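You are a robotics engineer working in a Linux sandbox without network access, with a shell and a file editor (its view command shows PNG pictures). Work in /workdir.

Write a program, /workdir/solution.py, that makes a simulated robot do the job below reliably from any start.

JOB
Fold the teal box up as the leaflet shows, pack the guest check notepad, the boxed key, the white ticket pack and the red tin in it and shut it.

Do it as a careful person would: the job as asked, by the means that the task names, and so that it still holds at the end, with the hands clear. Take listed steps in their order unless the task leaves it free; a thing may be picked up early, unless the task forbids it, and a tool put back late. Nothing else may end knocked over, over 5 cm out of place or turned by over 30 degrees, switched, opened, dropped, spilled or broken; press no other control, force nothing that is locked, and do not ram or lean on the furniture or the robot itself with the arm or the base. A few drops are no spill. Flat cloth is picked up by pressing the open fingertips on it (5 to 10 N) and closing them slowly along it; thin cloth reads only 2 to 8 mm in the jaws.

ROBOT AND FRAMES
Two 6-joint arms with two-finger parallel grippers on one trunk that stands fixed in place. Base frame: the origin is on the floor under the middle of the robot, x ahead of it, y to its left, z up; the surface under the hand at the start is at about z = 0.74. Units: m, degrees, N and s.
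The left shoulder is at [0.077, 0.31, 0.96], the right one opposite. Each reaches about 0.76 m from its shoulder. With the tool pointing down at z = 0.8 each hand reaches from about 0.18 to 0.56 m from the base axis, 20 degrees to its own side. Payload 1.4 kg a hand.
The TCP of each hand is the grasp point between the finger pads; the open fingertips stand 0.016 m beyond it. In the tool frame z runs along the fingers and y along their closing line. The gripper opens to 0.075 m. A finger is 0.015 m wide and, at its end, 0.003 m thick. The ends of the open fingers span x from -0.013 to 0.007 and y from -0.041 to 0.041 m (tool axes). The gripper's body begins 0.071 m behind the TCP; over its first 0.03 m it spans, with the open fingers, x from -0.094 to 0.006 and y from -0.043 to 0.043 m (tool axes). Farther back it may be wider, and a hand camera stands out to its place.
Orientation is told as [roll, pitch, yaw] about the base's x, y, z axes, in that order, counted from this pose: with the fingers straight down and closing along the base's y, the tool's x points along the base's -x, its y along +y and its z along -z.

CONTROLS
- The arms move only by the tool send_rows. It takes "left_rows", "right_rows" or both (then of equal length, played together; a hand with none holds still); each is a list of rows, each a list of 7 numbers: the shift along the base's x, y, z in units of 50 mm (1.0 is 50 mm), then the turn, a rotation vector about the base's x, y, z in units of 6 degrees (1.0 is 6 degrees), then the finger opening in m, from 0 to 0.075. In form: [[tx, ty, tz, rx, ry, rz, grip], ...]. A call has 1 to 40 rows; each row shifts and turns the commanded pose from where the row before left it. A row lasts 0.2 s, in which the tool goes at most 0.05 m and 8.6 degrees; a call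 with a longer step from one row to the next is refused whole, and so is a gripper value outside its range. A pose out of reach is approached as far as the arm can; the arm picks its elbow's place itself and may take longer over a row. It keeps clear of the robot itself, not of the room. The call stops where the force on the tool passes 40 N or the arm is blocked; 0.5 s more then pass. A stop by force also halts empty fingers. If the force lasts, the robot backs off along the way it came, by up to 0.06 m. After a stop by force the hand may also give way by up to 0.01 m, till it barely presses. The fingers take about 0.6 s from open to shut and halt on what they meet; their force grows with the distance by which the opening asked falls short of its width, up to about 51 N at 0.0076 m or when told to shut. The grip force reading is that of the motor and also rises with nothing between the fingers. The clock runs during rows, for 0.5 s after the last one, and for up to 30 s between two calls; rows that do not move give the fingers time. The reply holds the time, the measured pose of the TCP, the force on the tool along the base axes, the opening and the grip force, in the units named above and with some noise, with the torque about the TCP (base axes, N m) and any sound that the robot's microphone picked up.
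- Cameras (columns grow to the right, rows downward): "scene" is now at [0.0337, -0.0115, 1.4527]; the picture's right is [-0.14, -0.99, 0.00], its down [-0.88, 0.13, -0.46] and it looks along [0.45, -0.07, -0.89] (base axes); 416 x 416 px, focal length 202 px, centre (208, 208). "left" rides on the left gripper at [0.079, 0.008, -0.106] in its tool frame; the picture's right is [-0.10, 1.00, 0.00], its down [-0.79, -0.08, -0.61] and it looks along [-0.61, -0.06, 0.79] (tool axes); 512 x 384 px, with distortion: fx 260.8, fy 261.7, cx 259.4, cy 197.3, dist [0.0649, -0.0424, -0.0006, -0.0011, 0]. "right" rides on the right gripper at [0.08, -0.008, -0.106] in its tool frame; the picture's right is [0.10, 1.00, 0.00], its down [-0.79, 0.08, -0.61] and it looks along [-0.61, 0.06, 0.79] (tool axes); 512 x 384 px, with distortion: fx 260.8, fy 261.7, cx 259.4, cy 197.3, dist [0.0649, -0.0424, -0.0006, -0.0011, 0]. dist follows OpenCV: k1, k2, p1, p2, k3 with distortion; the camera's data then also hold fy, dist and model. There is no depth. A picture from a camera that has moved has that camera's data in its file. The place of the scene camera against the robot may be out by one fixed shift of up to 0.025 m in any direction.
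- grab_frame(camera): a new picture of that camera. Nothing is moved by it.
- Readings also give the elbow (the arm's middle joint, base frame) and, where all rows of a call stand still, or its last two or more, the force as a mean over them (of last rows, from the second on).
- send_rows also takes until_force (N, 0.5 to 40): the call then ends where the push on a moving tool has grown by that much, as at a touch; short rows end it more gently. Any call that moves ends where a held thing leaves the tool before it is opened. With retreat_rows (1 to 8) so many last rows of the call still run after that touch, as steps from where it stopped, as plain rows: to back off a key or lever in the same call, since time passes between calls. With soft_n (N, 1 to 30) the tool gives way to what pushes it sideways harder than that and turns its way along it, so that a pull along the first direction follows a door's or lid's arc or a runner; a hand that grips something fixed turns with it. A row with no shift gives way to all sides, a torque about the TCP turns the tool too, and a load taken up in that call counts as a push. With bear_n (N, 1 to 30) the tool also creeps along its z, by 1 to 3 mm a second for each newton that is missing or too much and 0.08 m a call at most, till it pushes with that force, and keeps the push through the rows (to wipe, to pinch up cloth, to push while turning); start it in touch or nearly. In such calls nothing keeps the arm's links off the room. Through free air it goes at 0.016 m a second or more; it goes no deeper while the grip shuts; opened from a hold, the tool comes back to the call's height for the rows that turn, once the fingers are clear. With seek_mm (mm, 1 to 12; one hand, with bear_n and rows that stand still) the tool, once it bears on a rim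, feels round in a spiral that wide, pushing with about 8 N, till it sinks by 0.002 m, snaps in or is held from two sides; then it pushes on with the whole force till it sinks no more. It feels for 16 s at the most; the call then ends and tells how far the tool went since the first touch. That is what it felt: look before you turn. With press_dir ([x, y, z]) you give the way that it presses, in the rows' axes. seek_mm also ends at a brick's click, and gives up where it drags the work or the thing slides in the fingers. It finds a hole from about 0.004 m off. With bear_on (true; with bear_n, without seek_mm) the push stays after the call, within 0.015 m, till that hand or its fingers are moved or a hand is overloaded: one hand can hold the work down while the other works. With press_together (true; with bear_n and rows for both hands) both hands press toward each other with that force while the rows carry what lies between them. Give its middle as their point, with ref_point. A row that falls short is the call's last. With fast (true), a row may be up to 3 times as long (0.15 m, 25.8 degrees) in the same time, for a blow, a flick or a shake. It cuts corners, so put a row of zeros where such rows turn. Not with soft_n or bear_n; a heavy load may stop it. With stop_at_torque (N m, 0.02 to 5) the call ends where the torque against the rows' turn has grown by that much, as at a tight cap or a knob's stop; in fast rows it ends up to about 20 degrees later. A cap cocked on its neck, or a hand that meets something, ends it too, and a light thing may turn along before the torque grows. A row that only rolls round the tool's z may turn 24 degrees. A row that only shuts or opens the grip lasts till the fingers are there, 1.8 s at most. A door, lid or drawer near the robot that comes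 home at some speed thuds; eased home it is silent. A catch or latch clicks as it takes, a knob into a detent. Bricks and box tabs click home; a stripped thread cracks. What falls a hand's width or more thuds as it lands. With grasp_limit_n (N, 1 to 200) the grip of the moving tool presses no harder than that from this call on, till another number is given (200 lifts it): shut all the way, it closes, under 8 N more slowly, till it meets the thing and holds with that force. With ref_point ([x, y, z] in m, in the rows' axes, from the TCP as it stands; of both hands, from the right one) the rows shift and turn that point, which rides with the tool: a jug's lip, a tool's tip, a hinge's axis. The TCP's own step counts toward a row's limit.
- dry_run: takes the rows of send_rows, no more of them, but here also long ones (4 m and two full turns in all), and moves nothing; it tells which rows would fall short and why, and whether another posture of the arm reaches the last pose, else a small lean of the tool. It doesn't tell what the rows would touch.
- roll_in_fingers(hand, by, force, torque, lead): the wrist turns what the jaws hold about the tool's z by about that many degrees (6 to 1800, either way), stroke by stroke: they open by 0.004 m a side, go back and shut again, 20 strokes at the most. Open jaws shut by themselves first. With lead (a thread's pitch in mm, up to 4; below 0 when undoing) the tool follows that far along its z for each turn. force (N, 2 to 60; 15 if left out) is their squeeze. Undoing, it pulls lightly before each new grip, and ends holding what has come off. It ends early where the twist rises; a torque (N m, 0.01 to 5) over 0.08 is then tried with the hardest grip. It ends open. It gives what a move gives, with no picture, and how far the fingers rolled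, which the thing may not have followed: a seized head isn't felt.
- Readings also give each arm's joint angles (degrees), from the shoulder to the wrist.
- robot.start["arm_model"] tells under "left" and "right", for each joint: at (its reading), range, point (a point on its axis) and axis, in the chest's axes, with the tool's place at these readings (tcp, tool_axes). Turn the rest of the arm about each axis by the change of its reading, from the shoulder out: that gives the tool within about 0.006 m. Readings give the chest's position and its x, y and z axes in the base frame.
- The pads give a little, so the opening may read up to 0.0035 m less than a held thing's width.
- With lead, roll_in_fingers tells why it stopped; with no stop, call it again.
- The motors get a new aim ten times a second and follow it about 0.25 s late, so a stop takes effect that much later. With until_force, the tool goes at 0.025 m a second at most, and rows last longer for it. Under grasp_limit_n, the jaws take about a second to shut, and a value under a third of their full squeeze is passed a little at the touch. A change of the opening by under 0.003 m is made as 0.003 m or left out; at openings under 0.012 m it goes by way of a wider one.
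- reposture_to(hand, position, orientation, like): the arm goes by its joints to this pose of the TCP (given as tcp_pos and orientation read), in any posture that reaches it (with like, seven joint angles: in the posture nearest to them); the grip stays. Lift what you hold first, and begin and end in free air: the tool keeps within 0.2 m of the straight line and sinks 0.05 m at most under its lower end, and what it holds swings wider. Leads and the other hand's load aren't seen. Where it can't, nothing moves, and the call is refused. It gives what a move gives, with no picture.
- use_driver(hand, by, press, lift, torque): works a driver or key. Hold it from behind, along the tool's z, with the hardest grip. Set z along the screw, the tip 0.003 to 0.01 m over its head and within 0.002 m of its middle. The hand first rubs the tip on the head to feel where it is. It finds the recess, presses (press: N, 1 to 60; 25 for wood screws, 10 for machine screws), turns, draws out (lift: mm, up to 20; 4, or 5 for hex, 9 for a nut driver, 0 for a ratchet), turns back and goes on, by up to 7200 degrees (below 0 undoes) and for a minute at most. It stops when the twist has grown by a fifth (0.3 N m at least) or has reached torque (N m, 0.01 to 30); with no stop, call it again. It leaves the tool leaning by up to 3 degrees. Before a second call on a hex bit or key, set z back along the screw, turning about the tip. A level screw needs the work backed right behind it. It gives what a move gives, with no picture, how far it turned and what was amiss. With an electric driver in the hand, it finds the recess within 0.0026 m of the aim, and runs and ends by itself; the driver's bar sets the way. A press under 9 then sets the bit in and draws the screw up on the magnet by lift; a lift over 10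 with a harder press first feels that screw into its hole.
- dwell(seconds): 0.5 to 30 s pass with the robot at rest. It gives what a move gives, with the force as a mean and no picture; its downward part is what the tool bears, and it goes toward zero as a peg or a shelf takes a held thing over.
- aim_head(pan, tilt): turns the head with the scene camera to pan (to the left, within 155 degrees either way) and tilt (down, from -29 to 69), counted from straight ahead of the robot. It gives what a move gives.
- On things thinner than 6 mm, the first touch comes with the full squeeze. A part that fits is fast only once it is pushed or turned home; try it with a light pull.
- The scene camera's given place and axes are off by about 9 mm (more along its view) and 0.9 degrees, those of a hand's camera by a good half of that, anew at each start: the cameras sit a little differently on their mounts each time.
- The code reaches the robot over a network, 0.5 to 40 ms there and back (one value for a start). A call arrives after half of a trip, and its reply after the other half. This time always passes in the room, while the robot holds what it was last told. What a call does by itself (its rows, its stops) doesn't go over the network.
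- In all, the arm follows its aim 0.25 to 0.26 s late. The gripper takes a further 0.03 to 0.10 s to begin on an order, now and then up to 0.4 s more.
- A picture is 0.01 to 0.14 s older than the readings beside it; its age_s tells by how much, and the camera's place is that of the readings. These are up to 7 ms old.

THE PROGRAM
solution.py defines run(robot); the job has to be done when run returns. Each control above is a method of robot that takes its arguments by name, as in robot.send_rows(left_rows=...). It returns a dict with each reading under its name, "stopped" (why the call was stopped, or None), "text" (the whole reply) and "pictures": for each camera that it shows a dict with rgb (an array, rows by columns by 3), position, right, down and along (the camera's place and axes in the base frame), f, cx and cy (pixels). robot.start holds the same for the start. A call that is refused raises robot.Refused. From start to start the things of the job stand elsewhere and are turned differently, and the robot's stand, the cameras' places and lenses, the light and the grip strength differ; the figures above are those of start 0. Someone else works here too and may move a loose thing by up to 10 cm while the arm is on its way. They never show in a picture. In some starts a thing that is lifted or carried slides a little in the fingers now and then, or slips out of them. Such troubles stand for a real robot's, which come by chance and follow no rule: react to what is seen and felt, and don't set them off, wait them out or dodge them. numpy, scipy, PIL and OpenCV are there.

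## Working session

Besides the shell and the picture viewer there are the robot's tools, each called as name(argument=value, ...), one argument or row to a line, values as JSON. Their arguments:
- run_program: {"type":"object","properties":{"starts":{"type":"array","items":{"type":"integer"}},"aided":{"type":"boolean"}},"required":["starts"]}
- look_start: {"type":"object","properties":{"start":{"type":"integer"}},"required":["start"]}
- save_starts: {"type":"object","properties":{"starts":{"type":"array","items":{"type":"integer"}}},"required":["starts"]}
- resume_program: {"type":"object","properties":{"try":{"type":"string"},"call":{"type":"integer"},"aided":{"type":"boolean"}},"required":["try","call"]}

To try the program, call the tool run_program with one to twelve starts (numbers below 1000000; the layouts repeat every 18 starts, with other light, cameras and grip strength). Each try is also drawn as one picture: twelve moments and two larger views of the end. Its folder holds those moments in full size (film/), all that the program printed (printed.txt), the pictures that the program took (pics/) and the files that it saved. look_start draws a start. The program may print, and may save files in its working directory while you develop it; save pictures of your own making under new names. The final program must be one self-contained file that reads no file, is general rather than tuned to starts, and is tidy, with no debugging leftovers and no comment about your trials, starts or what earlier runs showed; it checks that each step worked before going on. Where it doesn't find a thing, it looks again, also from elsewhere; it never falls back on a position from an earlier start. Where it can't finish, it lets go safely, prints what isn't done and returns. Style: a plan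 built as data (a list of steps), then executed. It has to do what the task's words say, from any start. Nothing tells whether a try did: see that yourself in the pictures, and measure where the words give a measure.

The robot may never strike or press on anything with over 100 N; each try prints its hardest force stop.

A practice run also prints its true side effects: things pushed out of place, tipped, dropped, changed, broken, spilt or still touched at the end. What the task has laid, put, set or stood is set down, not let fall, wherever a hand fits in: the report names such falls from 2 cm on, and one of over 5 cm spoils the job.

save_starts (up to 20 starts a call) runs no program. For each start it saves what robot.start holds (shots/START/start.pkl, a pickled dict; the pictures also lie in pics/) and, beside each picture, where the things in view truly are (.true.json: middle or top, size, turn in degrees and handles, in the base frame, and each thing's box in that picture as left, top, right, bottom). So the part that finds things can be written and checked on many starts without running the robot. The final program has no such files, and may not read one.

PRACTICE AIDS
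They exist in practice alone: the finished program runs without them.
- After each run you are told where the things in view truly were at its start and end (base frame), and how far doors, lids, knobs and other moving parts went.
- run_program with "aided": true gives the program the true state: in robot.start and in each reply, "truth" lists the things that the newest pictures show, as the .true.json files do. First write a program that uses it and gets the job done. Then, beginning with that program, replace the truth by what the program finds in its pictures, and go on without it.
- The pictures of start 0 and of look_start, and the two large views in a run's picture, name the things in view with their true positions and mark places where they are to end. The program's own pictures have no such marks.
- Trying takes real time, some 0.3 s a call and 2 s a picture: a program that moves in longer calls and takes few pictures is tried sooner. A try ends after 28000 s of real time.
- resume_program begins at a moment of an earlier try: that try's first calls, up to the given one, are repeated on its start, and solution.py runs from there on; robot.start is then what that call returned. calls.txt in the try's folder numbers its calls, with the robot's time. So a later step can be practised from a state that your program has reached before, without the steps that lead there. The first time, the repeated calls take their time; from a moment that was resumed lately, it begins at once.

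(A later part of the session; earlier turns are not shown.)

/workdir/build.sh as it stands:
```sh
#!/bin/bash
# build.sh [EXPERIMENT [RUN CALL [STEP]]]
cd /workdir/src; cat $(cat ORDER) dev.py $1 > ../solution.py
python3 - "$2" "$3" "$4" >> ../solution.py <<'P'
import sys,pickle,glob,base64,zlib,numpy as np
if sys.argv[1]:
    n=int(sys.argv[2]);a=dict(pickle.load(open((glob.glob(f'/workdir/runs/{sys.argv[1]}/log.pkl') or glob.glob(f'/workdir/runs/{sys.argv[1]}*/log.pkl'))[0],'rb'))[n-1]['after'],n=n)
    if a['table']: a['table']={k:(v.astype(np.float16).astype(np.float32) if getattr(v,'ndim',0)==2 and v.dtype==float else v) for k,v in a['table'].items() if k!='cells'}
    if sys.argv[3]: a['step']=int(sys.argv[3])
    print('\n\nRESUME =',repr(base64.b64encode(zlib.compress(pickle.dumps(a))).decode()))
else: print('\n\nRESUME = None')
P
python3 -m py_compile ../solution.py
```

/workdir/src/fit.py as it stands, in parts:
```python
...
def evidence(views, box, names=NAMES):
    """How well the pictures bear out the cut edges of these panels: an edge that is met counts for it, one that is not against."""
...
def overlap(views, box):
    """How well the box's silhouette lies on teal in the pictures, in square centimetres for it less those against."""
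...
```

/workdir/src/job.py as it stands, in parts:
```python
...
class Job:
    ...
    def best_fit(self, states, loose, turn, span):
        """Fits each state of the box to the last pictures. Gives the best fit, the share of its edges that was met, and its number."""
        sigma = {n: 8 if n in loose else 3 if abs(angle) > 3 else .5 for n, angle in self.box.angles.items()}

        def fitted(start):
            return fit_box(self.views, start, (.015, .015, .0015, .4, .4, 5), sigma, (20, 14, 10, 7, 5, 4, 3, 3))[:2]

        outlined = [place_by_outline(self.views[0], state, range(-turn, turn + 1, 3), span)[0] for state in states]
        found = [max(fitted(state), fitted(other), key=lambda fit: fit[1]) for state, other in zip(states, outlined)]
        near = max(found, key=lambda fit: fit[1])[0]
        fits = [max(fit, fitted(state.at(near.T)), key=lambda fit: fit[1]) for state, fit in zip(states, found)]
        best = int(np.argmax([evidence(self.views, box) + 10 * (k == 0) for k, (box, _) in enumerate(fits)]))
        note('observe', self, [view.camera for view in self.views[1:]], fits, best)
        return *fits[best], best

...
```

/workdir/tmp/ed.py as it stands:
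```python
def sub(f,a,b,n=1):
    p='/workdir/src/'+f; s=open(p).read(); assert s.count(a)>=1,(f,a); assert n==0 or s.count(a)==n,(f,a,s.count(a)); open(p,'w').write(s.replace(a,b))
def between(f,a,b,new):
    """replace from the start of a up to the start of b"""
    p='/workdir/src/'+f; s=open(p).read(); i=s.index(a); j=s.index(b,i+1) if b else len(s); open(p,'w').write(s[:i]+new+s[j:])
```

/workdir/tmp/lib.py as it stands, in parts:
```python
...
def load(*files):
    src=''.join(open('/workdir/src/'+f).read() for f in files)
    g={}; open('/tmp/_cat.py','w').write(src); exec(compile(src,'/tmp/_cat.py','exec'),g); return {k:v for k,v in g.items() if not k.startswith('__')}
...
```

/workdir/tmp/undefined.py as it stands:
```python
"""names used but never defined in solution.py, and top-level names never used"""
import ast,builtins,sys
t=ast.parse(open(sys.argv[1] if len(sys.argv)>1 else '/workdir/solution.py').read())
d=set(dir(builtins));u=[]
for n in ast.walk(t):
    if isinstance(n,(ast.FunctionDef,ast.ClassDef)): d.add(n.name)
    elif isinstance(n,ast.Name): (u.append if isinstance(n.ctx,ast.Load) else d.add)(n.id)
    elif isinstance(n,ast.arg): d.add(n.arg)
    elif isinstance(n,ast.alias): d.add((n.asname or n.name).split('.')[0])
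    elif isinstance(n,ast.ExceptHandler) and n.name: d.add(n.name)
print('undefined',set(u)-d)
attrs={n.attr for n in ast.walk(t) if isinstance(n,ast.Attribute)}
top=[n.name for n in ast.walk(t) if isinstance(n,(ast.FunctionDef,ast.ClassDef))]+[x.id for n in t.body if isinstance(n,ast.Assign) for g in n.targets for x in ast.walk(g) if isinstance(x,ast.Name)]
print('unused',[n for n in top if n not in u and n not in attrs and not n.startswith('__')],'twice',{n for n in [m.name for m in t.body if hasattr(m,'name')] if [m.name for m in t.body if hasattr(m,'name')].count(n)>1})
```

```bash
cd /workdir && cat > tmp/obs2.py <<'E'
import pickle, numpy as np
D=pickle.load(open('/tmp/o1.pkl','rb'))+pickle.load(open('/tmp/o2.pkl','rb'))
print(len(D), sum(d['true'] is not None for d in D))
for w in (0,.5,1,2,3,5,10):
    bad=[]
    for d in D:
        if d['true'] is None: continue
        err=[max(abs(a[n]-d['true'][n]) for n in a) for a,_,_,_ in d['fits']]
        sc=[e+w*o+10*(k==0) for k,(_,_,e,o) in enumerate(d['fits'])]
        b=int(np.argmax(sc))
        if err[b]>min(err)+10: bad.append((d['run'],d['k']))
    print(w,bad)
for d in D:
    if len(d['fits'])>1:
        sc=[e+10*(k==0) for k,(_,_,e,o) in enumerate(d['fits'])]
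        sc2=[e+2*o+10*(k==0) for k,(_,_,e,o) in enumerate(d['fits'])]
        if np.argmax(sc)!=0 or np.argmax(sc2)!=0 or sorted(sc)[-1]-sorted(sc)[-2]<15:
            print(d['run'],d['k'],d['stack'][2:6],'true',d['true'] and {k:round(v) for k,v in d['true'].items()})
            for a,s,e,o in d['fits']: print('    ',{k:round(v) for k,v in a.items()},round(s,2),round(e),round(o,1))
E
python3 tmp/obs2.py | head -120
```

```text
163 142
0 [('088_start1011', 721), ('088_start1011', 755)]
0.5 [('077_start42', 181), ('088_start1011', 721), ('088_start1011', 755)]
1 [('077_start42', 181), ('088_start1011', 721), ('088_start1011', 755)]
2 [('077_start42', 181), ('088_start1011', 721), ('088_start1011', 755)]
3 [('077_start42', 181), ('088_start1011', 721), ('088_start1011', 755)]
5 [('079_start62', 517), ('077_start42', 181), ('088_start1011', 721), ('088_start1011', 755)]
10 [('079_start62', 517), ('077_start42', 181), ('088_start1011', 721), ('088_start1011', 755)]
086_start1016 55 ['hover', 'take_stance', 'take_panel', 'fold_panel'] true None
     {'side+': 7} 0.77 155 1612.3
     {'side+': 8} 0.77 153 1613.2
     {'side+': 11} 0.75 152 1616.7
     {'side+': 56} 0.69 105 1551.4
086_start1016 68 ['hover', 'take_stance', 'take_panel', 'fold_panel'] true None
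     {'side+': 12} 0.78 147 1593.2
     {'side+': 14} 0.78 152 1600.0
086_start1016 123 ['hover', 'take_stance', 'take_panel', 'fold_panel'] true None
     {'side-': 8} 0.82 183 1590.9
     {'side-': 10} 0.82 183 1590.8
     {'side-': 12} 0.8 182 1588.2
     {'side-': 50} 0.71 118 1511.9
086_start1016 136 ['hover', 'take_stance', 'take_panel', 'fold_panel'] true None
     {'side-': 14} 0.79 180 1594.4
     {'side-': 15} 0.79 182 1590.7
086_start1016 372 ['leave_front', 'lock_inner', 'fold_front', 'carry_out'] true None
     {'top': 89, 'inner': 93, 'front': 91} 0.76 141 1146.4
     {'top': 22, 'inner': 68, 'front': 52} 0.76 154 1001.0
     {'top': 43, 'inner': 61, 'front': 45} 0.75 152 988.6
086_start1016 431 ['leave_front', 'lock_inner', 'fold_front', 'carry_out'] true None
     {'top': 22, 'side+': 93, 'front ear-': 85, 'inner': 68, 'front': 52, 'front ear+': 90, 'side-': 89} 0.74 156 990.0
     {'top': 22, 'side+': 93, 'front ear-': 85, 'inner': 68, 'front': 51, 'front ear+': 90, 'side-': 89} 0.74 156 990.2
     {'top': 43, 'side+': 93, 'front ear-': 85, 'inner': 61, 'front': 45, 'front ear+': 90, 'side-': 89} 0.74 155 981.4
     {'top': 2, 'side+': 93, 'front ear-': 85, 'inner': 46, 'front': 50, 'front ear+': 84, 'side-': 89} 0.69 148 962.5
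     {'top': 86, 'side+': 93, 'front ear-': 85, 'inner': 90, 'front': 90, 'front ear+': 90, 'side-': 89} 0.79 197 1136.8
086_start1016 448 ['hover', 'take_stance', 'take_panel', 'fold_panel'] true None
     {'wing-': 12} 0.9 55 390.3
     {'wing-': 15} 0.88 53 392.1
086_start1016 480 ['hover', 'take_stance', 'fold_panel', 'carry_out'] true None
     {'wing-': 91} 0.81 39 278.1
     {'wing-': 69} 0.65 20 293.6
086_start1016 506 ['hover', 'take_stance', 'take_panel', 'fold_panel'] true None
     {'wing+': 0} 0.85 116 1001.9
     {'wing+': 1} 0.85 114 1004.6
     {'wing+': 22} 0.75 96 1007.7
     {'wing+': 50} 0.73 83 973.2
086_start1016 518 ['hover', 'take_stance', 'take_panel', 'fold_panel'] true None
     {'wing+': 6} 0.83 115 999.0
     {'wing+': 8} 0.85 114 1003.5
     {'wing+': 24} 0.72 95 996.0
     {'wing+': 48} 0.72 83 974.0
086_start1016 531 ['hover', 'take_stance', 'take_panel', 'fold_panel'] true None
     {'wing+': 11} 0.84 138 933.7
     {'wing+': 13} 0.81 139 939.6
     {'wing+': 22} 0.74 127 938.1
     {'wing+': 50} 0.73 113 905.1
086_start1016 626 ['leave_front', 'fold_back', 'carry_out', 'steps'] true None
     {'back': 27} 0.62 138 988.8
     {'back': 26} 0.62 139 990.6
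086_start1016 766 ['shut', 'carry_out', 'steps', 'main'] true None
     {'back': 92, 'flap': 53, 'lid': 60} 0.35 26 553.8
     {'back': 73, 'flap': 51, 'lid': 47} 0.22 -2 544.1
     {'back': 50, 'flap': 53, 'lid': 48} 0.28 2 467.7
     {'back': 62, 'flap': 53, 'lid': 30} 0.31 12 480.5
     {'back': 49, 'flap': 54, 'lid': 11} 0.3 4 529.4
     {'back': 82, 'flap': 27, 'lid': 58} 0.27 4 514.4
     {'back': 91, 'flap': 88, 'lid': 89} 0.61 80 771.5
079_start62 57 ['hover', 'take_stance', 'take_panel', 'fold_panel'] true {'side+': 8}
     {'side+': 8} 0.75 159 1764.5
     {'side+': 9} 0.75 158 1766.6
     {'side+': 14} 0.75 154 1764.0
     {'side+': 55} 0.7 107 1706.8
079_start62 71 ['hover', 'take_stance', 'take_panel', 'fold_panel'] true {'side+': 14}
     {'side+': 13} 0.77 159 1759.9
     {'side+': 14} 0.76 160 1758.0
079_start62 109 ['hover', 'take_stance', 'fold_panel', 'fold_side'] true {'side+': 80}
     {'side+': 82} 0.8 135 1528.8
     {'side+': 80} 0.81 155 1525.3
079_start62 135 ['hover', 'take_stance', 'take_panel', 'fold_panel'] true {'side-': 2}
     {'side-': 4} 0.81 177 1669.9
     {'side-': 6} 0.8 177 1670.5
     {'side-': 16} 0.77 171 1662.5
     {'side-': 51} 0.72 123 1596.2
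079_start62 149 ['hover', 'take_stance', 'take_panel', 'fold_panel'] true {'side-': 9}
     {'side-': 12} 0.81 179 1676.1
     {'side-': 12} 0.8 181 1674.2
079_start62 237 ['hover', 'take_stance', 'take_panel', 'loosen_inner_wall'] true {'inner': 0}
     {'inner': 2} 0.76 188 1819.3
     {'inner': 3} 0.76 187 1820.8
     {'inner': 18} 0.72 171 1804.6
     {'inner': 49} 0.68 142 1748.4
079_start62 379 ['carry_out', 'steps', 'main', 'run'] true {'top': 2, 'side+': 77, 'front ear-': 90, 'inner': 47, 'front': 57, 'front ear+': 88, 'side-': 77}
     {'top': 4, 'side+': 78, 'front ear-': 90, 'inner': 48, 'front': 55, 'front ear+': 92, 'side-': 84} 0.83 196 1049.3
     {'top': 29, 'side+': 78, 'front ear-': 88, 'inner': 74, 'front': 68, 'front ear+': 92, 'side-': 84} 0.82 174 1007.4
     {'top': 50, 'side+': 78, 'front ear-': 90, 'inner': 67, 'front': 60, 'front ear+': 93, 'side-': 84} 0.83 190 1009.8
     {'top': 4, 'side+': 78, 'front ear-': 90, 'inner': 48, 'front': 55, 'front ear+': 92, 'side-': 84} 0.83 196 1049.3
     {'top': 91, 'side+': 79, 'front ear-': 90, 'inner': 95, 'front': 96, 'front ear+': 91, 'side-': 87} 0.84 182 966.3
079_start62 381 ['fold_front', 'carry_out', 'steps', 'main'] true {'top': 2, 'side+': 77, 'front ear-': 90, 'inner': 47, 'front': 57, 'front ear+': 88, 'side-': 77}
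     {'top': 5, 'side+': 78, 'front ear-': 90, 'inner': 49, 'front': 54, 'front ear+': 87, 'side-': 77} 0.8 220 1493.3
     {'top': 21, 'side+': 78, 'front ear-': 90, 'inner': 67, 'front': 49, 'front ear+': 91, 'side-': 77} 0.77 179 1473.4
     {'top': 49, 'side+': 78, 'front ear-': 89, 'inner': 66, 'front': 58, 'front ear+': 91, 'side-': 77} 0.78 186 1473.2
     {'top': 5, 'side+': 78, 'front ear-': 90, 'inner': 49, 'front': 54, 'front ear+': 87, 'side-': 77} 0.8 220 1493.3
     {'top': 91, 'side+': 79, 'front ear-': 90, 'inner': 95, 'front': 91, 'front ear+': 87, 'side-': 77} 0.81 188 1408.4
079_start62 415 ['carry_out', 'steps', 'main', 'run'] true {'top': 3, 'side+': 81, 'front ear-': 90, 'inner': 48, 'front': 57, 'front ear+': 88, 'side-': 84}
     {'top': 4, 'side+': 83, 'front ear-': 95, 'inner': 48, 'front': 56, 'front ear+': 89, 'side-': 81} 0.83 206 1009.5
     {'top': 22, 'side+': 83, 'front ear-': 95, 'inner': 68, 'front': 52, 'front ear+': 90, 'side-': 81} 0.78 179 998.1
     {'top': 46, 'side+': 83, 'front ear-': 91, 'inner': 64, 'front': 59, 'front ear+': 89, 'side-': 81} 0.85 201 991.0
     {'top': 4, 'side+': 83, 'front ear-': 95, 'inner': 48, 'front': 56, 'front ear+': 89, 'side-': 81} 0.83 206 1009.5
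     {'top': 91, 'side+': 83, 'front ear-': 95, 'inner': 95, 'front': 94, 'front ear+': 89, 'side-': 82} 0.84 195 943.8
079_start62 417 ['fold_front', 'carry_out', 'steps', 'main'] true {'top': 3, 'side+': 81, 'front ear-': 90, 'inner': 48, 'front': 57, 'front ear+': 88, 'side-': 84}
     {'top': 5, 'side+': 82, 'front ear-': 90, 'inner': 49, 'front': 55, 'front ear+': 94, 'side-': 84} 0.81 231 1429.8
     {'top': 21, 'side+': 83, 'front ear-': 92, 'inner': 67, 'front': 49, 'front ear+': 91, 'side-': 84} 0.78 189 1411.9
     {'top': 41, 'side+': 83, 'front ear-': 95, 'inner': 59, 'front': 46, 'front ear+': 91, 'side-': 84} 0.78 191 1409.6
     {'top': 5, 'side+': 82, 'front ear-': 90, 'inner': 49, 'front': 55, 'front ear+': 94, 'side-': 84} 0.81 231 1429.8
     {'top': 88, 'side+': 83, 'front ear-': 90, 'inner': 92, 'front': 92, 'front ear+': 88, 'side-': 84} 0.75 199 1340.2
079_start62 545 ['hover', 'take_stance', 'take_panel', 'fold_panel'] true {'wing+': 6}
     {'wing+': 5} 0.84 139 1099.9
     {'wing+': 6} 0.85 140 1101.2
     {'wing+': 16} 0.8 127 1098.6
     {'wing+': 50} 0.77 107 1066.8
079_start62 559 ['hover', 'take_stance', 'take_panel', 'fold_panel'] true {'wing+': 15}Traceback (most recent call last):
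  File "/workdir/tmp/obs2.py", line 19, in <module>
    for a,s,e,o in d['fits']: print('    ',{k:round(v) for k,v in a.items()},round(s,2),round(e),round(o,1))
                              ~~~~~^^^^^^^^^^^^^^^^^^^^^^^^^^^^^^^^^^^^^^^^^^^^^^^^^^^^^^^^^^^^^^^^^^^^^^^^^
BrokenPipeError: [Errno 32] Broken pipe
```

```bash
cd /workdir && cat > tmp/obs3.py <<'E'
import pickle, numpy as np
D=pickle.load(open('/tmp/o1.pkl','rb'))+pickle.load(open('/tmp/o2.pkl','rb'))
for d in D:
    if (d['run'],d['k']) in [('079_start62', 517), ('077_start42', 181), ('088_start1011', 721), ('088_start1011', 755)] or ('leave_front' in d['stack'] and 'lock_inner' in d['stack']):
        print(d['run'],d['k'],d['stack'][2:6],'true',d['true'] and {k:round(v) for k,v in d['true'].items()})
        for a,s,e,o in d['fits']: print('    ',{k:round(v) for k,v in a.items()},round(s,2),round(e),round(o,1))
E
python3 tmp/obs3.py | cut -c1-170 | head -90
```

```text
086_start1016 372 ['leave_front', 'lock_inner', 'fold_front', 'carry_out'] true None
     {'top': 89, 'inner': 93, 'front': 91} 0.76 141 1146.4
     {'top': 22, 'inner': 68, 'front': 52} 0.76 154 1001.0
     {'top': 43, 'inner': 61, 'front': 45} 0.75 152 988.6
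086_start1016 431 ['leave_front', 'lock_inner', 'fold_front', 'carry_out'] true None
     {'top': 22, 'side+': 93, 'front ear-': 85, 'inner': 68, 'front': 52, 'front ear+': 90, 'side-': 89} 0.74 156 990.0
     {'top': 22, 'side+': 93, 'front ear-': 85, 'inner': 68, 'front': 51, 'front ear+': 90, 'side-': 89} 0.74 156 990.2
     {'top': 43, 'side+': 93, 'front ear-': 85, 'inner': 61, 'front': 45, 'front ear+': 90, 'side-': 89} 0.74 155 981.4
     {'top': 2, 'side+': 93, 'front ear-': 85, 'inner': 46, 'front': 50, 'front ear+': 84, 'side-': 89} 0.69 148 962.5
     {'top': 86, 'side+': 93, 'front ear-': 85, 'inner': 90, 'front': 90, 'front ear+': 90, 'side-': 89} 0.79 197 1136.8
079_start62 464 ['leave_front', 'lock_inner', 'fold_front', 'carry_out'] true {'top': 89, 'inner': 91, 'front': 90}
     {'top': 89, 'inner': 93, 'front': 90} 0.84 186 1248.4
     {'top': 22, 'inner': 68, 'front': 51} 0.8 176 1100.5
     {'top': 42, 'inner': 61, 'front': 45} 0.8 177 1091.3
079_start62 517 ['hover', 'take_stance', 'fold_panel', 'carry_out'] true {'wing-': 92}
     {'wing-': 91} 0.88 56 344.1
     {'wing-': 75} 0.67 33 351.2
079_start27 411 ['leave_front', 'lock_inner', 'fold_front', 'carry_out'] true {'top': 35, 'side+': 82, 'front ear-': 91, 'inner': 74, 'front': 52, 'front ear+': 88, 'side
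     {'top': 2, 'side+': 85, 'front ear-': 88, 'inner': 46, 'front': 51, 'front ear+': 90, 'side-': 88} 0.63 134 1266.7
     {'top': 22, 'side+': 86, 'front ear-': 88, 'inner': 68, 'front': 57, 'front ear+': 90, 'side-': 87} 0.75 154 1288.3
     {'top': 41, 'side+': 86, 'front ear-': 87, 'inner': 59, 'front': 53, 'front ear+': 90, 'side-': 88} 0.73 154 1283.8
     {'top': 2, 'side+': 85, 'front ear-': 88, 'inner': 46, 'front': 51, 'front ear+': 90, 'side-': 88} 0.63 134 1266.7
     {'top': 94, 'side+': 86, 'front ear-': 86, 'inner': 98, 'front': 89, 'front ear+': 90, 'side-': 87} 0.74 113 1150.4
077_start42 181 ['hover', 'take_stance', 'fold_panel', 'fold_side'] true {'side+': 88}
     {'side+': 87} 0.7 40 703.6
     {'side+': 77} 0.74 50 715.4
077_start42 358 ['leave_front', 'lock_inner', 'fold_front', 'carry_out'] true {'top': 88, 'inner': 91, 'front': 90}
     {'top': 89, 'inner': 94, 'front': 90} 0.77 163 1162.5
     {'top': 23, 'inner': 69, 'front': 51} 0.73 149 998.0
     {'top': 48, 'inner': 66, 'front': 62} 0.71 138 1042.5
079_start43 514 ['leave_front', 'lock_inner', 'fold_front', 'carry_out'] true {'front': 90, 'inner': 91, 'top': 89}
     {'front': 91, 'inner': 93, 'top': 89} 0.72 124 1095.8
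     {'front': 51, 'inner': 68, 'top': 22} 0.7 112 917.5
     {'front': 44, 'inner': 62, 'top': 44} 0.69 115 914.0
078_start63 428 ['leave_front', 'lock_inner', 'fold_front', 'carry_out'] true {'front': 90, 'inner': 91, 'top': 88}
     {'front': 89, 'inner': 93, 'top': 89} 0.78 146 1098.6
     {'front': 50, 'inner': 69, 'top': 23} 0.74 131 912.1
     {'front': 53, 'inner': 64, 'top': 46} 0.72 105 930.7
080_start27 462 ['leave_front', 'lock_inner', 'fold_front', 'carry_out'] true {'front': 90, 'inner': 91, 'top': 89}
     {'front': 91, 'inner': 91, 'top': 87} 0.81 159 992.9
     {'front': 53, 'inner': 66, 'top': 20} 0.74 141 844.3
     {'front': 52, 'inner': 65, 'top': 47} 0.73 120 850.1
088_start1011 721 ['spread_sides', 'push_lid', 'shut', 'carry_out'] true {'back': 90, 'lid': 12, 'flap': 62}
     {'back': 31, 'lid': 12, 'flap': 63} 0.82 200 332.1
     {'back': 93, 'lid': 70, 'flap': 56} 0.42 36 134.0
     {'back': 62, 'lid': 46, 'flap': 63} 0.4 26 30.9
     {'back': 51, 'lid': 50, 'flap': 61} 0.42 33 22.9
     {'back': 46, 'lid': 28, 'flap': 61} 0.53 74 108.5
     {'back': 33, 'lid': 9, 'flap': 65} 0.82 199 327.0
088_start1011 755 ['spread_sides', 'push_lid', 'shut', 'carry_out'] true {'back': 90, 'lid': 36, 'flap': 62}
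     {'back': 33, 'lid': 14, 'flap': 65} 0.8 197 299.3
     {'back': 94, 'lid': 71, 'flap': 57} 0.47 46 129.0
     {'back': 64, 'lid': 45, 'flap': 64} 0.4 31 18.7
     {'back': 51, 'lid': 51, 'flap': 61} 0.45 39 16.0
     {'back': 46, 'lid': 29, 'flap': 61} 0.55 77 93.4
     {'back': 37, 'lid': 10, 'flap': 66} 0.8 197 295.5
077_start51 381 ['leave_front', 'lock_inner', 'fold_front', 'carry_out'] true {'front': 90, 'inner': 90, 'top': 89}
     {'front': 89, 'inner': 92, 'top': 88} 0.83 155 1186.6
     {'front': 50, 'inner': 69, 'top': 22} 0.75 137 1040.5
     {'front': 55, 'inner': 65, 'top': 47} 0.75 124 1059.9
```

```bash
cd /workdir && python3 - <<'E'
import sys; sys.path.insert(0,'tmp')
from ed import *
sub('src/job.py',"        best = int(np.argmax([evidence(self.views, box) + 10 * (k == 0) for k, (box, _) in enumerate(fits)]))\n",
"        best = int(np.argmax([evidence(self.views, box) + .3 * overlap(self.views, box) + 10 * (k == 0) for k, (box, _) in enumerate(fits)]))\n",1)
E
grep -n "overlap" src/*.py; ./build.sh "" && python3 tmp/undefined.py; cat src/fold.py
```

```text
src/fit.py:88:def overlap(views, box):
undefined set()
unused ['overlap', 'run', 'run'] twice {'run'}


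EARS = ('front ear+', 'back ear+', 'back ear-', 'front ear-')
HEEL = np.array([-.06, 0, -.055])

# For each kind of panel: where along its crease it may be taken, and how far the hand leans over with it.
# The flap is left well short of square, since its spring against the front wall is what keeps the lid shut.
FOLDS = {'side': ((0, -.02, .02), 32), 'inner': ((0, -.015, .015, -.034, .034), 0),
         'wing': ((.215, .205, .225), 32), 'flap': ((0, .02, -.02, .04), 16)}
PIN = (-.04, CARD / 2)
SWEEP = np.linspace((2, .064), (38, .037), 9)
SQUEEZE = (.031, .026, .021, .017, .013, .009)
PINCHED = .017
PRESS = 21
EAR_BEND = 153

# How the front wall stands after it was pulled up, after the inner wall was rolled but did not hold, and when it is locked.
RAISED = {'front': 50, 'top': 2, 'inner': 46}
SPRUNG = {'front': 51, 'top': 22, 'inner': 68}, {'front': 53, 'top': 46, 'inner': 64}
LOCKED = {'front': 90, 'top': 88, 'inner': 92, 'front ear-': 90, 'front ear+': 90, 'side-': 89, 'side+': 89}


def set_after(bend):
    """The angle that a crease springs back to after it was held bent that far."""
    return .635 * bend - 6.3


def panel_ways(box, name, pry_lean=30, also=lambda s: []):
    places, lean = FOLDS[name.rstrip('+-')]
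    others = rim_points(box, [n for n in NAMES if name not in carried_by(n)], .012)
    for along, slant, flip in itertools.product(places, (0, -15, 15, -30, 30), (1, -1)):
        s = Stance(box, name, along, slant, flip)
        wide = [s.pose(-2, (.025, 0)), s.pose(pry_lean, (-.01, 0), -OPEN / 2), s.pose(0, (.025, .07))]
        narrow = [s.pose(lean, polar(.035, 90 + lean)), s.pose(0, (0, .11))]
        if lean > 20:
            wide.append(s.pose(0, PIN, -OPEN / 2))
            narrow.append(s.pose(SWEEP[-1][0], PIN, -PINCHED / 2))
        room = min(clear_of(others, wide, OPEN), clear_of(others, narrow, .018))
        yield Way(s, 'right', wide + narrow + also(s), abs(slant) / 3 + 30 * abs(along - places[0]), room,
                  [s.point((-.002, 0)), s.point((.063, 0))], PRESS)


def hover(job, s):
    job.rig.travel({'right': s.pose(0, (.025, .07))}, grip={'right': OPEN}, height=TABLE + .14, rest=2)
    job.observe('right')
    s.anchor(job.box)


def take_stance(job, name, ways):
    """Hovers over a panel, with the box laid anew if it lies badly for that."""
    for _ in range(3):
        if max(job.merit(way)[0] for way in ways(job.box)) < -50:
            arrange(job, ways(job.box))
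        before = job.box.T
        way = job.best(ways(job.box), f'the {name}')
        hover(job, way.how)
        if job.merit(way, (job.box.T @ inv(before))[None])[0] > -50:
            return way.how
    raise Failed(f'the box does not stay where a hand gets at the {name}')


def plant(job, s, x, gap, lean):
    """Brings the inner fingertip to just over the card at a place. Gives the place that has to be aimed at for that."""
    aim = x
    for _ in range(3):
        job.right([s.pose(lean, (aim, .012), -gap / 2)], gap)
        job.right([s.pose(lean, (aim, .003), -gap / 2)], step=.006, rest=1)
        miss = s.tip(job.rig, -gap / 2)[0] - x
        if abs(miss) < .003:
            break
        aim -= .8 * miss
    return aim


def check_footing(job, s, lean=0):
    rig = job.rig
    if abs(s.tip(rig, -rig.gap('right') / 2)[1] - CARD) > .008 or abs(s.lean(rig) - lean) > 5:
        raise Failed(f'the fingertips found no level footing at the {s.name}')


def pry(job, s, most):
    """Bends a flat panel up a little: one fingertip holds the card down, the other lifts the panel by its cut edge.
    Tells how far the hand leant with the edge still on the fingertip."""
    rig, inside = job.rig, .014
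    wide = min(OPEN, s.length + inside + .008)
    aim = plant(job, s, -inside, wide, -1.5)
    job.right([s.pressing(force, -1.5, (aim, CARD / 2), -wide / 2, (0, -s.flip * wide / 4, TIP)) for force in (3, 16)], step=.025, rest=1)
    trace(job, s, 'planted')
    check_footing(job, s)
    job.right(gap=0, grasp_limit_n=8, rest=3)
    gap, held, lag = rig.gap('right'), 0, 0
    place = (s.tip(rig, -gap / 2)[0], CARD / 2)
    stages = [[0, 2], [4], [8, 12], [16, 20, 24], *np.array_split(np.arange(27, most + 1, 3), most // 20)]
    for leans, limit in zip(stages, (9, 10, 12, 11, 10, 11)):
        job.right([s.pressing(PRESS, lean + lag, place, -gap / 2) for lean in leans], grasp_limit_n=limit, turn=8.4)
        trace(job, s, 'prying')
        if rig.gap('right') < s.length - .012 or rig.reply['stopped']:
            break
        if rig.gap('right') > s.length - .009 and rig.reply['right_grip_force'] > 3:
            held = s.lean(rig)
        lag = np.clip(lag + .5 * (leans[-1] - s.lean(rig)), 0, 4)
    trace(job, s, 'pry', True)
    lean, place = s.lean(rig), (s.tip(rig, -rig.gap('right') / 2)[0], CARD / 2)
    easing = [s.pressing(force, share * lean, place, -OPEN / 2) for force, share in ((10, .8), (5, .6), (2, .4), (0, .2))]
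    job.right(easing + [s.pose(0, (place[0], z), -OPEN / 2) for z in (.01, .06)], OPEN, rest=1)
    return held


def climb(job, s):
    """Shuts the jaws on a panel that stands up a little, rising with it till it is upright between them."""
    start = job.box.angles[s.name]
    depth = s.length * np.sin(np.radians(min(start + 2, 22))) + .001
    stages = [(gap, np.degrees(np.arctan2(depth, gap))) for gap in (s.length - .008, .036, .028, .021, .015, .009, 0)]
    path, gaps = zip(*[(s.pressing(6 * (start < 30), 0, polar(s.length, angle) - (0, depth), gap / 2), gap)
                       for gap, angle in stages if angle > min(start, 85) - 8])
    if start < 30:
        aim = plant(job, s, -.010, OPEN, -1)
        job.right([s.pressing(5, -1, (aim, CARD / 2), -OPEN / 2)], step=.008, rest=1)
        check_footing(job, s)
    else:
        out, up = polar(s.length, start)
        job.right([s.pose(0, (out / 2, z)) for z in (.07, up - depth)], out + .028, step=.02, rest=1)
    job.right(path[:1] * 4, gaps[0] + np.linspace(.0105, 0, 4), grasp_limit_n=200, rest=2)
    job.right(path[1:] or path, gaps[1:] or gaps, rest=1)
    for limit in (45, 200):
        job.right(gap=0, grasp_limit_n=limit)
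    trace(job, s, 'climbed', True)
    return job.holds_card() and s.tip(job.rig)[1] > s.length / 2


def take_panel(job, name, ways, pry_lean=30):
    """Ends with the panel upright between the jaws, and gives the hand's stance."""
    for _ in range(12):
        s = take_stance(job, name, ways)
        if job.box.angles[name] < 10:
            job.expect({}, {name: 15}, {name: 32}, {name: 50})
            if pry(job, s, pry_lean) > pry_lean - 9:
                job.expect({name: 13}, {name: 30})
        elif climb(job, s):
            return s
        else:
            job.right([s.pose(0, (.025, .06))], OPEN, rest=2)
            job.expect({name: 5}, {name: 35}, {name: 55})
    raise Failed(f'the fingers did not get hold of the {name}')


def bend(job, s, lean, seconds, result):
    """Leans over with the panel in the jaws, holds it there a while, and lets it spring back to the result."""
    x, radius = s.tip(job.rig)
    s.K = s.K @ frame(None, [x, 0, 0])
    job.expect({s.name: result}, {s.name: result - 25}, {s.name: 15})
    job.right([s.pressing(6, tilt, polar(radius, 90 + tilt)) for tilt in np.linspace(0, lean, 6)[1:]], rest=2)
    job.rig.call('dwell', seconds=seconds)
    if job.holds_card() and s.lean(job.rig) > lean - 8:
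        job.expect({})
    trace(job, s, 'held', True)
    job.right([s.pose(tilt, polar(radius, 90 + tilt)) for tilt in np.linspace(lean, 0, 5)[1:]])
    job.right([s.pose(0, polar(radius, angle)) for angle in (86, 80)], .03, rest=1)
    job.right([s.pose(0, (.01, .08))], rest=2)


def overbend(job, s):
    """One fingertip pins the card down while the other sweeps the panel over, so far that it springs back to square.
    Tells whether the panel was felt to come to its stop."""
    rig, (leans, gaps) = job.rig, SWEEP.T
    job.right([s.pose(0, (-.03, up), -OPEN / 2) for up in (.07, .028)], OPEN, step=.025)
    pin = np.array([plant(job, s, PIN[0], gaps[0], leans[0]), CARD / 2])
    job.right([s.pressing(force, leans[0], pin, -gaps[0] / 2) for force in (3, 18)], step=.02, rest=1)
    trace(job, s, 'pinned')
    check_footing(job, s, leans[0])
    path = [s.pressing(PRESS, lean, pin, -gap / 2) for lean, gap in SWEEP]
    steady, met = job.right(path, gaps, rest=1, grasp_limit_n=200), False
    for gap in SQUEEZE:
        if steady and not met:
            steady = job.right([s.pressing(PRESS, leans[-1], pin, -PINCHED / 2)], gap, rest=1)
            met = rig.reply['right_grip_force'] > 1.8 and rig.call('dwell', seconds=1)['right_grip_force'] > 1.3
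    if steady:
        rig.call('dwell', seconds=10)
        trace(job, s, 'swept', True)
        job.right(path[::-2], gaps[::-2], turn=8.4)
    job.right([s.pose(0, pin + (0, up), -gaps[0] / 2) for up in (.003, .01, .09)], gaps[0], step=.025, rest=2)
    return steady and met


def fold_panel(job, name):
    """Folds up a side, a wing or the flap."""
    def ways(box):
        return panel_ways(box, name)

    _, lean = FOLDS[name.rstrip('+-')]
    bent = set_after(90 + lean)
    wanted = bent if name == 'flap' else 87 if name in SIDES else 92
    if job.box.angles[name] >= wanted - 10 and not job.doubts:
        return
    arrange(job, ways(job.box))
    job.rig.park('left')
    if job.box.angles[name] < 50:
        bend(job, take_panel(job, name, ways), lean, 8 if wanted == bent else 1, bent)
    for tries in range(5):
        s = take_stance(job, name, ways)
        leans_out = name != 'flap' and tries < 3 and job.measured[name] < wanted - 3.5
        if job.box.angles[name] >= wanted - 10 and not leans_out:
            return
        if job.box.angles[name] < 50 or tries == 4:
            break
        job.expect({name: 76})
        if overbend(job, s):
            job.expect({name: wanted}, {name: 64})
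    raise Failed(f'the {name} did not stay up')


def fold_side(job, count):
    """Folds up the side that is easier to get at, unless that many are up. The first is the handle by which the box is slid."""
    order = sorted(SIDES, key=lambda n: -job.box.angles[n] - max(job.merit(way)[0] for way in panel_ways(job.box, n)))
    fold_panel(job, order[count - 1])


def loosen_inner_wall(job):
    """Bends the inner wall up a little while no ears stand in the hand's way."""
    def ways(box):
        return panel_ways(box, 'inner', 39)

    if job.box.angles['inner'] < 28:
        arrange(job, ways(job.box))
        bend(job, take_panel(job, 'inner', ways, 39), 0, 2, 44)
        job.observe('right')
    if job.box.angles['inner'] < 28:
        raise Failed('the inner wall did not stay up')


def hold_ways(box):
    """The left hand's fingertips on the far end of the blank, clear of the right arm at the back ears."""
    stands = list(itertools.product((-.03, .03), (.26, .30), (30, 40, 20), (-90, -60, 60, 90)))
    points = apply(box.T, np.array([(x, y, CARD) for x, y, _, _ in stands]))
    poses = [tip_pose(leaning('left', point, pitch, 0, spin), point) for point, (_, _, pitch, spin) in zip(points, stands)]
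    rooms = arms_apart(poses, [T for name in ('back ear-', 'back ear+') for way in ear_ways(box, name)[::2] for T in way.poses])
    for (x, _, pitch, spin), point, T, room in zip(stands, points, poses, rooms):
        yield Way(T, 'left', [T], abs(pitch - 30) / 10 + abs(abs(spin) - 90) / 30 + (x > 0) + max(35 - room, 0) / 3, rests=[point], force=18)


def hold_down(job):
    """The left hand pins the lid to the table, unless it does so already."""
    rig = job.rig
    if rig.pose('left')[2, 3] > TABLE + .03 or rig.force('left')[2] < 8:
        T = job.choose(hold_ways(job.box), 'the lid')
        rig.travel({'left': shifted(T, .015 * EZ)}, grip={'left': 0}, height=TABLE + .10)
        rig.move({'left': [T]}, step=.006)
        rig.move({'left': [loaded('left', T, -18 * EZ)]}, step=.02, rest=1)


def ear_pose(box, name, angle, flip):
    K = crease_frame(box.bent({PANELS[name][0]: 89}), name, np.sign(PANELS[name][3][0, 0]) * (HX + .033))
    out, top = K[:3, :3] @ rot(EY, -angle) @ EX, K[:3, 1] * np.sign(K[2, 1])
    return tip_pose(axes(-top, flip * out), K[:3, 3] + out * (.035 + .004 * flip))


def raised(T, lean):
    """The right hand lifted off a pose, and leaning back toward its shoulder so as to reach that far."""
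    axis = np.cross(unit((T[:3, 3] - joint_lines('right')[0][0]) * (1, 1, 0)), EZ)
    return shifted(about(axis, apply(T, TIP * EZ), lean) @ T, .06 * EZ)


def ear_ways(box, name):
    ways = []
    for flip, lean in itertools.product((1, -1), (0, 12)):
        poses = [ear_pose(box, name, angle, flip) for angle in (0, 45, 90, EAR_BEND)]
        ways.append(Way((flip, lean), 'right', poses + [raised(T, lean) for T in poses[::2]], lean / 8))
    return ways


def fold_ear(job, name):
    """An ear has to spring back no farther than square, or it jams on the wall that comes up against it."""
    rig, wanted = job.rig, set_after(EAR_BEND)
    flip, lean = job.choose(ear_ways(job.box, name), f'the {name}')
    start = job.box.angles[name]

    def poses(*angles):
        return [ear_pose(job.box, name, angle, flip) for angle in angles]

    rig.travel({'right': raised(*poses(start), lean)}, grip={'right': .045}, height=TABLE + .10, rest=2)
    job.observe('right')
    job.right([raised(*poses(start), lean), *poses(start)], step=.03, rest=1)
    job.right(gap=0, grasp_limit_n=200, rest=2)
    if not job.holds_card():
        raise Failed(f'the {name} is not between the fingers')
    job.expect({name: wanted}, {name: 45}, {name: 10})
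    job.right(poses(*np.linspace(start, EAR_BEND, 20)[1:]), turn=8.4, rest=1)
    rig.call('dwell', seconds=8)
    if not job.holds_card():
        raise Failed(f'the {name} slipped out of the fingers')
    job.expect({})
    trace(job, Stance(job.box, 'side' + name[-1], 0, 0, 1), name, True)
    job.right(poses(*np.linspace(EAR_BEND, wanted, 9)[1:]), turn=8.4, rest=1)
    job.right(gap=.025, rest=1)
    job.right([raised(*poses(wanted), lean)])


def fold_ears(job):
    ears = [name for name in EARS if job.box.angles[name] < 60]
    arrange(job, hold_ways(job.box), *(ear_ways(job.box, name) for name in ears))
    hold_down(job)
    for name in ears:
        fold_ear(job, name)


def on_inner(front, inner, radius):
    """The place that far up the inner wall, with both walls' angles counted from the table."""
    return polar(WALL + .0044, front) + polar(radius, inner)


def raise_ways(box):
    def upright(s):
        return [Stance(box, 'front', s.along, s.slant, s.flip).pose(55, on_inner(88, 145, .038))]

    return panel_ways(box, 'inner', 0, upright)


def raise_front(job):
    """Pulls the front wall upright by the inner wall; both spring back half way."""
    s = job.choose(raise_ways(job.box), 'the inner wall')
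    hover(job, s)
    if not climb(job, s):
        raise Failed('the fingers did not get hold of the inner wall')
    radius = s.tip(job.rig)[1]
    s = Stance(job.box, 'front', s.along, s.slant, s.flip)
    job.expect(RAISED, {'front': 20}, {'front': 0})
    way = [(5, 92), (15, 100), (30, 112), (45, 124), (60, 134), (75, 141), (88, 145)]
    job.right([s.pressing(polar(-3, f) + polar(f / 70, f + 90), w - 90, on_inner(f, w, radius)) for f, w in way], rest=2)
    job.rig.call('dwell', seconds=4)
    trace(job, s, 'raised', True)
    job.right([s.pose(w - 90, on_inner(f, w, radius)) for f, w in ((70, 122), (50, 100))])
    job.right(gap=.025, rest=1)
    job.right([s.pose(10, on_inner(50, 100, .075)), s.pose(0, (.03, .15))], rest=2)
    job.observe('right')
    if job.box.angles['front'] < 28:
        raise Failed('the front wall did not come up')


def ridge_stance(box, flip):
    """The jaws astride the front wall, so slanted that the heel of the hand comes down on its ridge."""
    return Stance(box, 'front', .055 * flip, 25 * flip, flip)


def ridge_ways(box):
    return [Way(flip, 'right', [ridge_stance(box, flip).pose(0, (0, z)) for z in (0, .09)], flip > 0) for flip in (1, -1)]


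def roll_ways(box):
    for way in ridge_ways(box):
        s = Stance(box, 'front', .025 * way.how, 0, way.how)
        yield Way(s, 'right', [*way.poses, s.pose(-35, (.07, .09)), s.pose(-45, (-.015, .06)), s.pose(0, (0, .02))], way.cost)


def roll_inner(job, s):
    """Pushes the front wall up against the ears and wipes the inner wall over them, till the double wall is between the jaws."""
    front, inner, gap = job.box.angles['front'], sum(job.box.angles[n] for n in ('front', 'top', 'inner')), .045

    def pushing(share, clear):
        f, w = front + share * (88 - front), inner + share * (148 - inner)
        return s.pose(-35, on_inner(f, w, .030) + polar(clear, w - 90), -gap / 2)

    job.rig.travel({'right': shifted(pushing(0, .018), .02 * EZ)}, grip={'right': gap})
    job.right([pushing(0, .018)], step=.025)
    job.right([pushing(share, .004) for share in np.linspace(0, 1, 5)], step=.012, rest=1)
    trace(job, s, 'up', True)
    for angle, radius, force in ((160, .033, 1), (180, .036, 2), (200, .039, 3), (220, .042, 5), (235, .044, 6), (250, .045, 6), (260, .046, 5), (270, .047, 4)):
        tip = np.array([-.002, WALL + .003]) + polar(radius, angle) + polar(.002, angle - 90)
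        lean, place, gap = s.spanning(tip, (.003, min(.046, tip[1])))
        job.right([s.pressing(force, lean, place)], gap if angle < 270 else 0, step=.01, rest=1, grasp_limit_n=200)
    trace(job, s, 'rolled', True)
    if not job.holds_card(.003, .010) or s.tip(job.rig)[1] > .046:
        raise Failed('the inner wall did not roll over the ears')


def press_ridge(job, s, x, inward, force, lean=0, height=.018):
    place = np.array([x, .058]) - polar(.058 - height, 90 + lean)
    job.right([s.pressing((-inward, -force), lean, place, spot=HEEL)], step=.01, turn=5, rest=2)
    trace(job, s, f'heel {force}', True)


def press_home(job, s, x):
    """Squeezes the double wall lightly and presses it down with the heel of the hand, so that its tabs go into the floor."""
    press_ridge(job, s, x, 0, 0, 0, .022)
    for limit in (12, 8):
        job.right(gap=0, grasp_limit_n=limit, rest=2)
    for inward, down in ((0, 8), (0, 15), (0, 28), (6, 30)):
        press_ridge(job, s, x, inward, down)
    job.right(gap=0, grasp_limit_n=200, rest=2)
    job.right([s.pose(0, (x, .03))], .02, rest=2)


def leave_front(job, s):
    job.right([s.pose(0, (-.002, z)) for z in (.045, .06, .09)], OPEN, step=.02, rest=2)
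    job.observe('right')


def lock_inner(job, s):
    """Flattens the ridge with the heel of the hand and presses the wall home, till its tabs have clicked."""
    rig = job.rig
    x, clicks = s.tip(rig)[0], rig.clicks
    job.right([s.pose(0, (x, .028))], .020, rest=1)
    s = ridge_stance(job.box, s.flip)
    press_ridge(job, s, x + .002, 0, 0, -3, .03)
    for force in (25, 28, 30):
        press_ridge(job, s, x + .002, 0, 12, -3)
        press_ridge(job, s, x + .002, 6, force, -3)
        press_home(job, s, x)
        if rig.clicks >= clicks + 2:
            job.expect(LOCKED, *SPRUNG)
            break
    leave_front(job, s)


def fold_front(job):
    """Front wall up, inner wall rolled over the ears and clicked into the floor."""
    if job.doubts:
        s = ridge_stance(job.box, job.choose(ridge_ways(job.box), 'the front wall'))
        job.rig.travel({'right': s.pose(0, (-.002, .10))}, grip={'right': OPEN}, height=TABLE + .14, rest=2)
        job.observe('right')
    if job.box.angles['front'] > 80:
        return
    flat = job.box.angles['front'] < 28
    arrange(job, hold_ways(job.box), roll_ways(job.box), *([raise_ways(job.box)] if flat else []))
    hold_down(job)
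    if flat:
        raise_front(job)
    s = job.choose(roll_ways(job.box), 'the front wall')
    job.expect({}, *SPRUNG, RAISED, LOCKED)
    roll_inner(job, s)
    lock_inner(job, s)
    if job.box.angles['front'] < 80:
        raise Failed('the inner wall did not click home')


def tipped(box, angle):
    return box.T @ about(-EX, (0, HY, CARD / 2), angle) @ inv(box.T)


def tip_ways(box):
    lid = rim_points(box, ('lid', 'flap', 'wing-', 'wing+'))
    for slant, flip, most in itertools.product((0, -15, 15), (1, -1), (85, 75)):
        s = Stance(box, 'front', 0, slant, flip)
        T = s.pose(0, (-.002, .032))
        poses = [tipped(box, angle) @ T for angle in np.linspace(0, most, 5)]
        after = [shifted(T, .06 * EZ), ridge_stance(box, flip).pose(0, (0, 0))]
        yield Way((s, most), 'right', poses + after, (85 - most) / 3 + abs(slant) / 5, clear_of(lid, poses, .006),
                  [apply(box.T, (x, HY, 0)) for x in (-.05, .05)])


def fold_back(job):
    """Creases the back wall by tipping the tray over toward the lid, which the table holds back."""
    rig = job.rig
    if job.box.angles['back'] > 18:
        return
    arrange(job, tip_ways(job.box))
    s, most = job.choose(tip_ways(job.box), 'the front wall')
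    rig.travel({'right': s.pose(0, (-.002, .09))}, grip={'right': .035}, height=TABLE + .12, rest=1)
    job.observe('right')
    s.anchor(job.box)
    job.right([s.pose(0, (-.002, z)) for z in (.09, .032)], step=.03, rest=1)
    job.right(gap=0, grasp_limit_n=200, rest=2)
    if not job.holds_card(.003, .009):
        raise Failed('the front wall is not between the fingers')
    T = rig.pose('right')
    path = [tipped(job.box, angle) @ T for angle in np.linspace(0, most, 13)]
    job.expect({'back': .55 * most - 14}, {'back': 0})
    job.right([loaded('right', P, -1.5 * EZ) for P in path[1:]], step=.01, turn=4, rest=1)
    rig.call('dwell', seconds=10)
    trace(job, s, 'tipped', True)
    job.right(path[-2::-1], step=.02, rest=1)
    trace(job, s, 'back', True)
    x = s.tip(rig)[0]
    job.right(gap=.015, rest=2)
    s = ridge_stance(job.box, s.flip)
    press_ridge(job, s, x, 0, 0, 0, .032)
    press_home(job, s, x)
    leave_front(job, s)
    if job.box.angles['back'] < 18:
        raise Failed('the back wall did not come up')Traceback (most recent call last):
  File "<stdin>", line 3, in <module>
  File "/workdir/tmp/ed.py", line 2, in sub
    p='/workdir/src/'+f; s=open(p).read(); assert s.count(a)>=1,(f,a); assert n==0 or s.count(a)==n,(f,a,s.count(a)); open(p,'w').write(s.replace(a,b))
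                           ~~~~^^^
FileNotFoundError: [Errno 2] No such file or directory: '/workdir/src/src/job.py'
```

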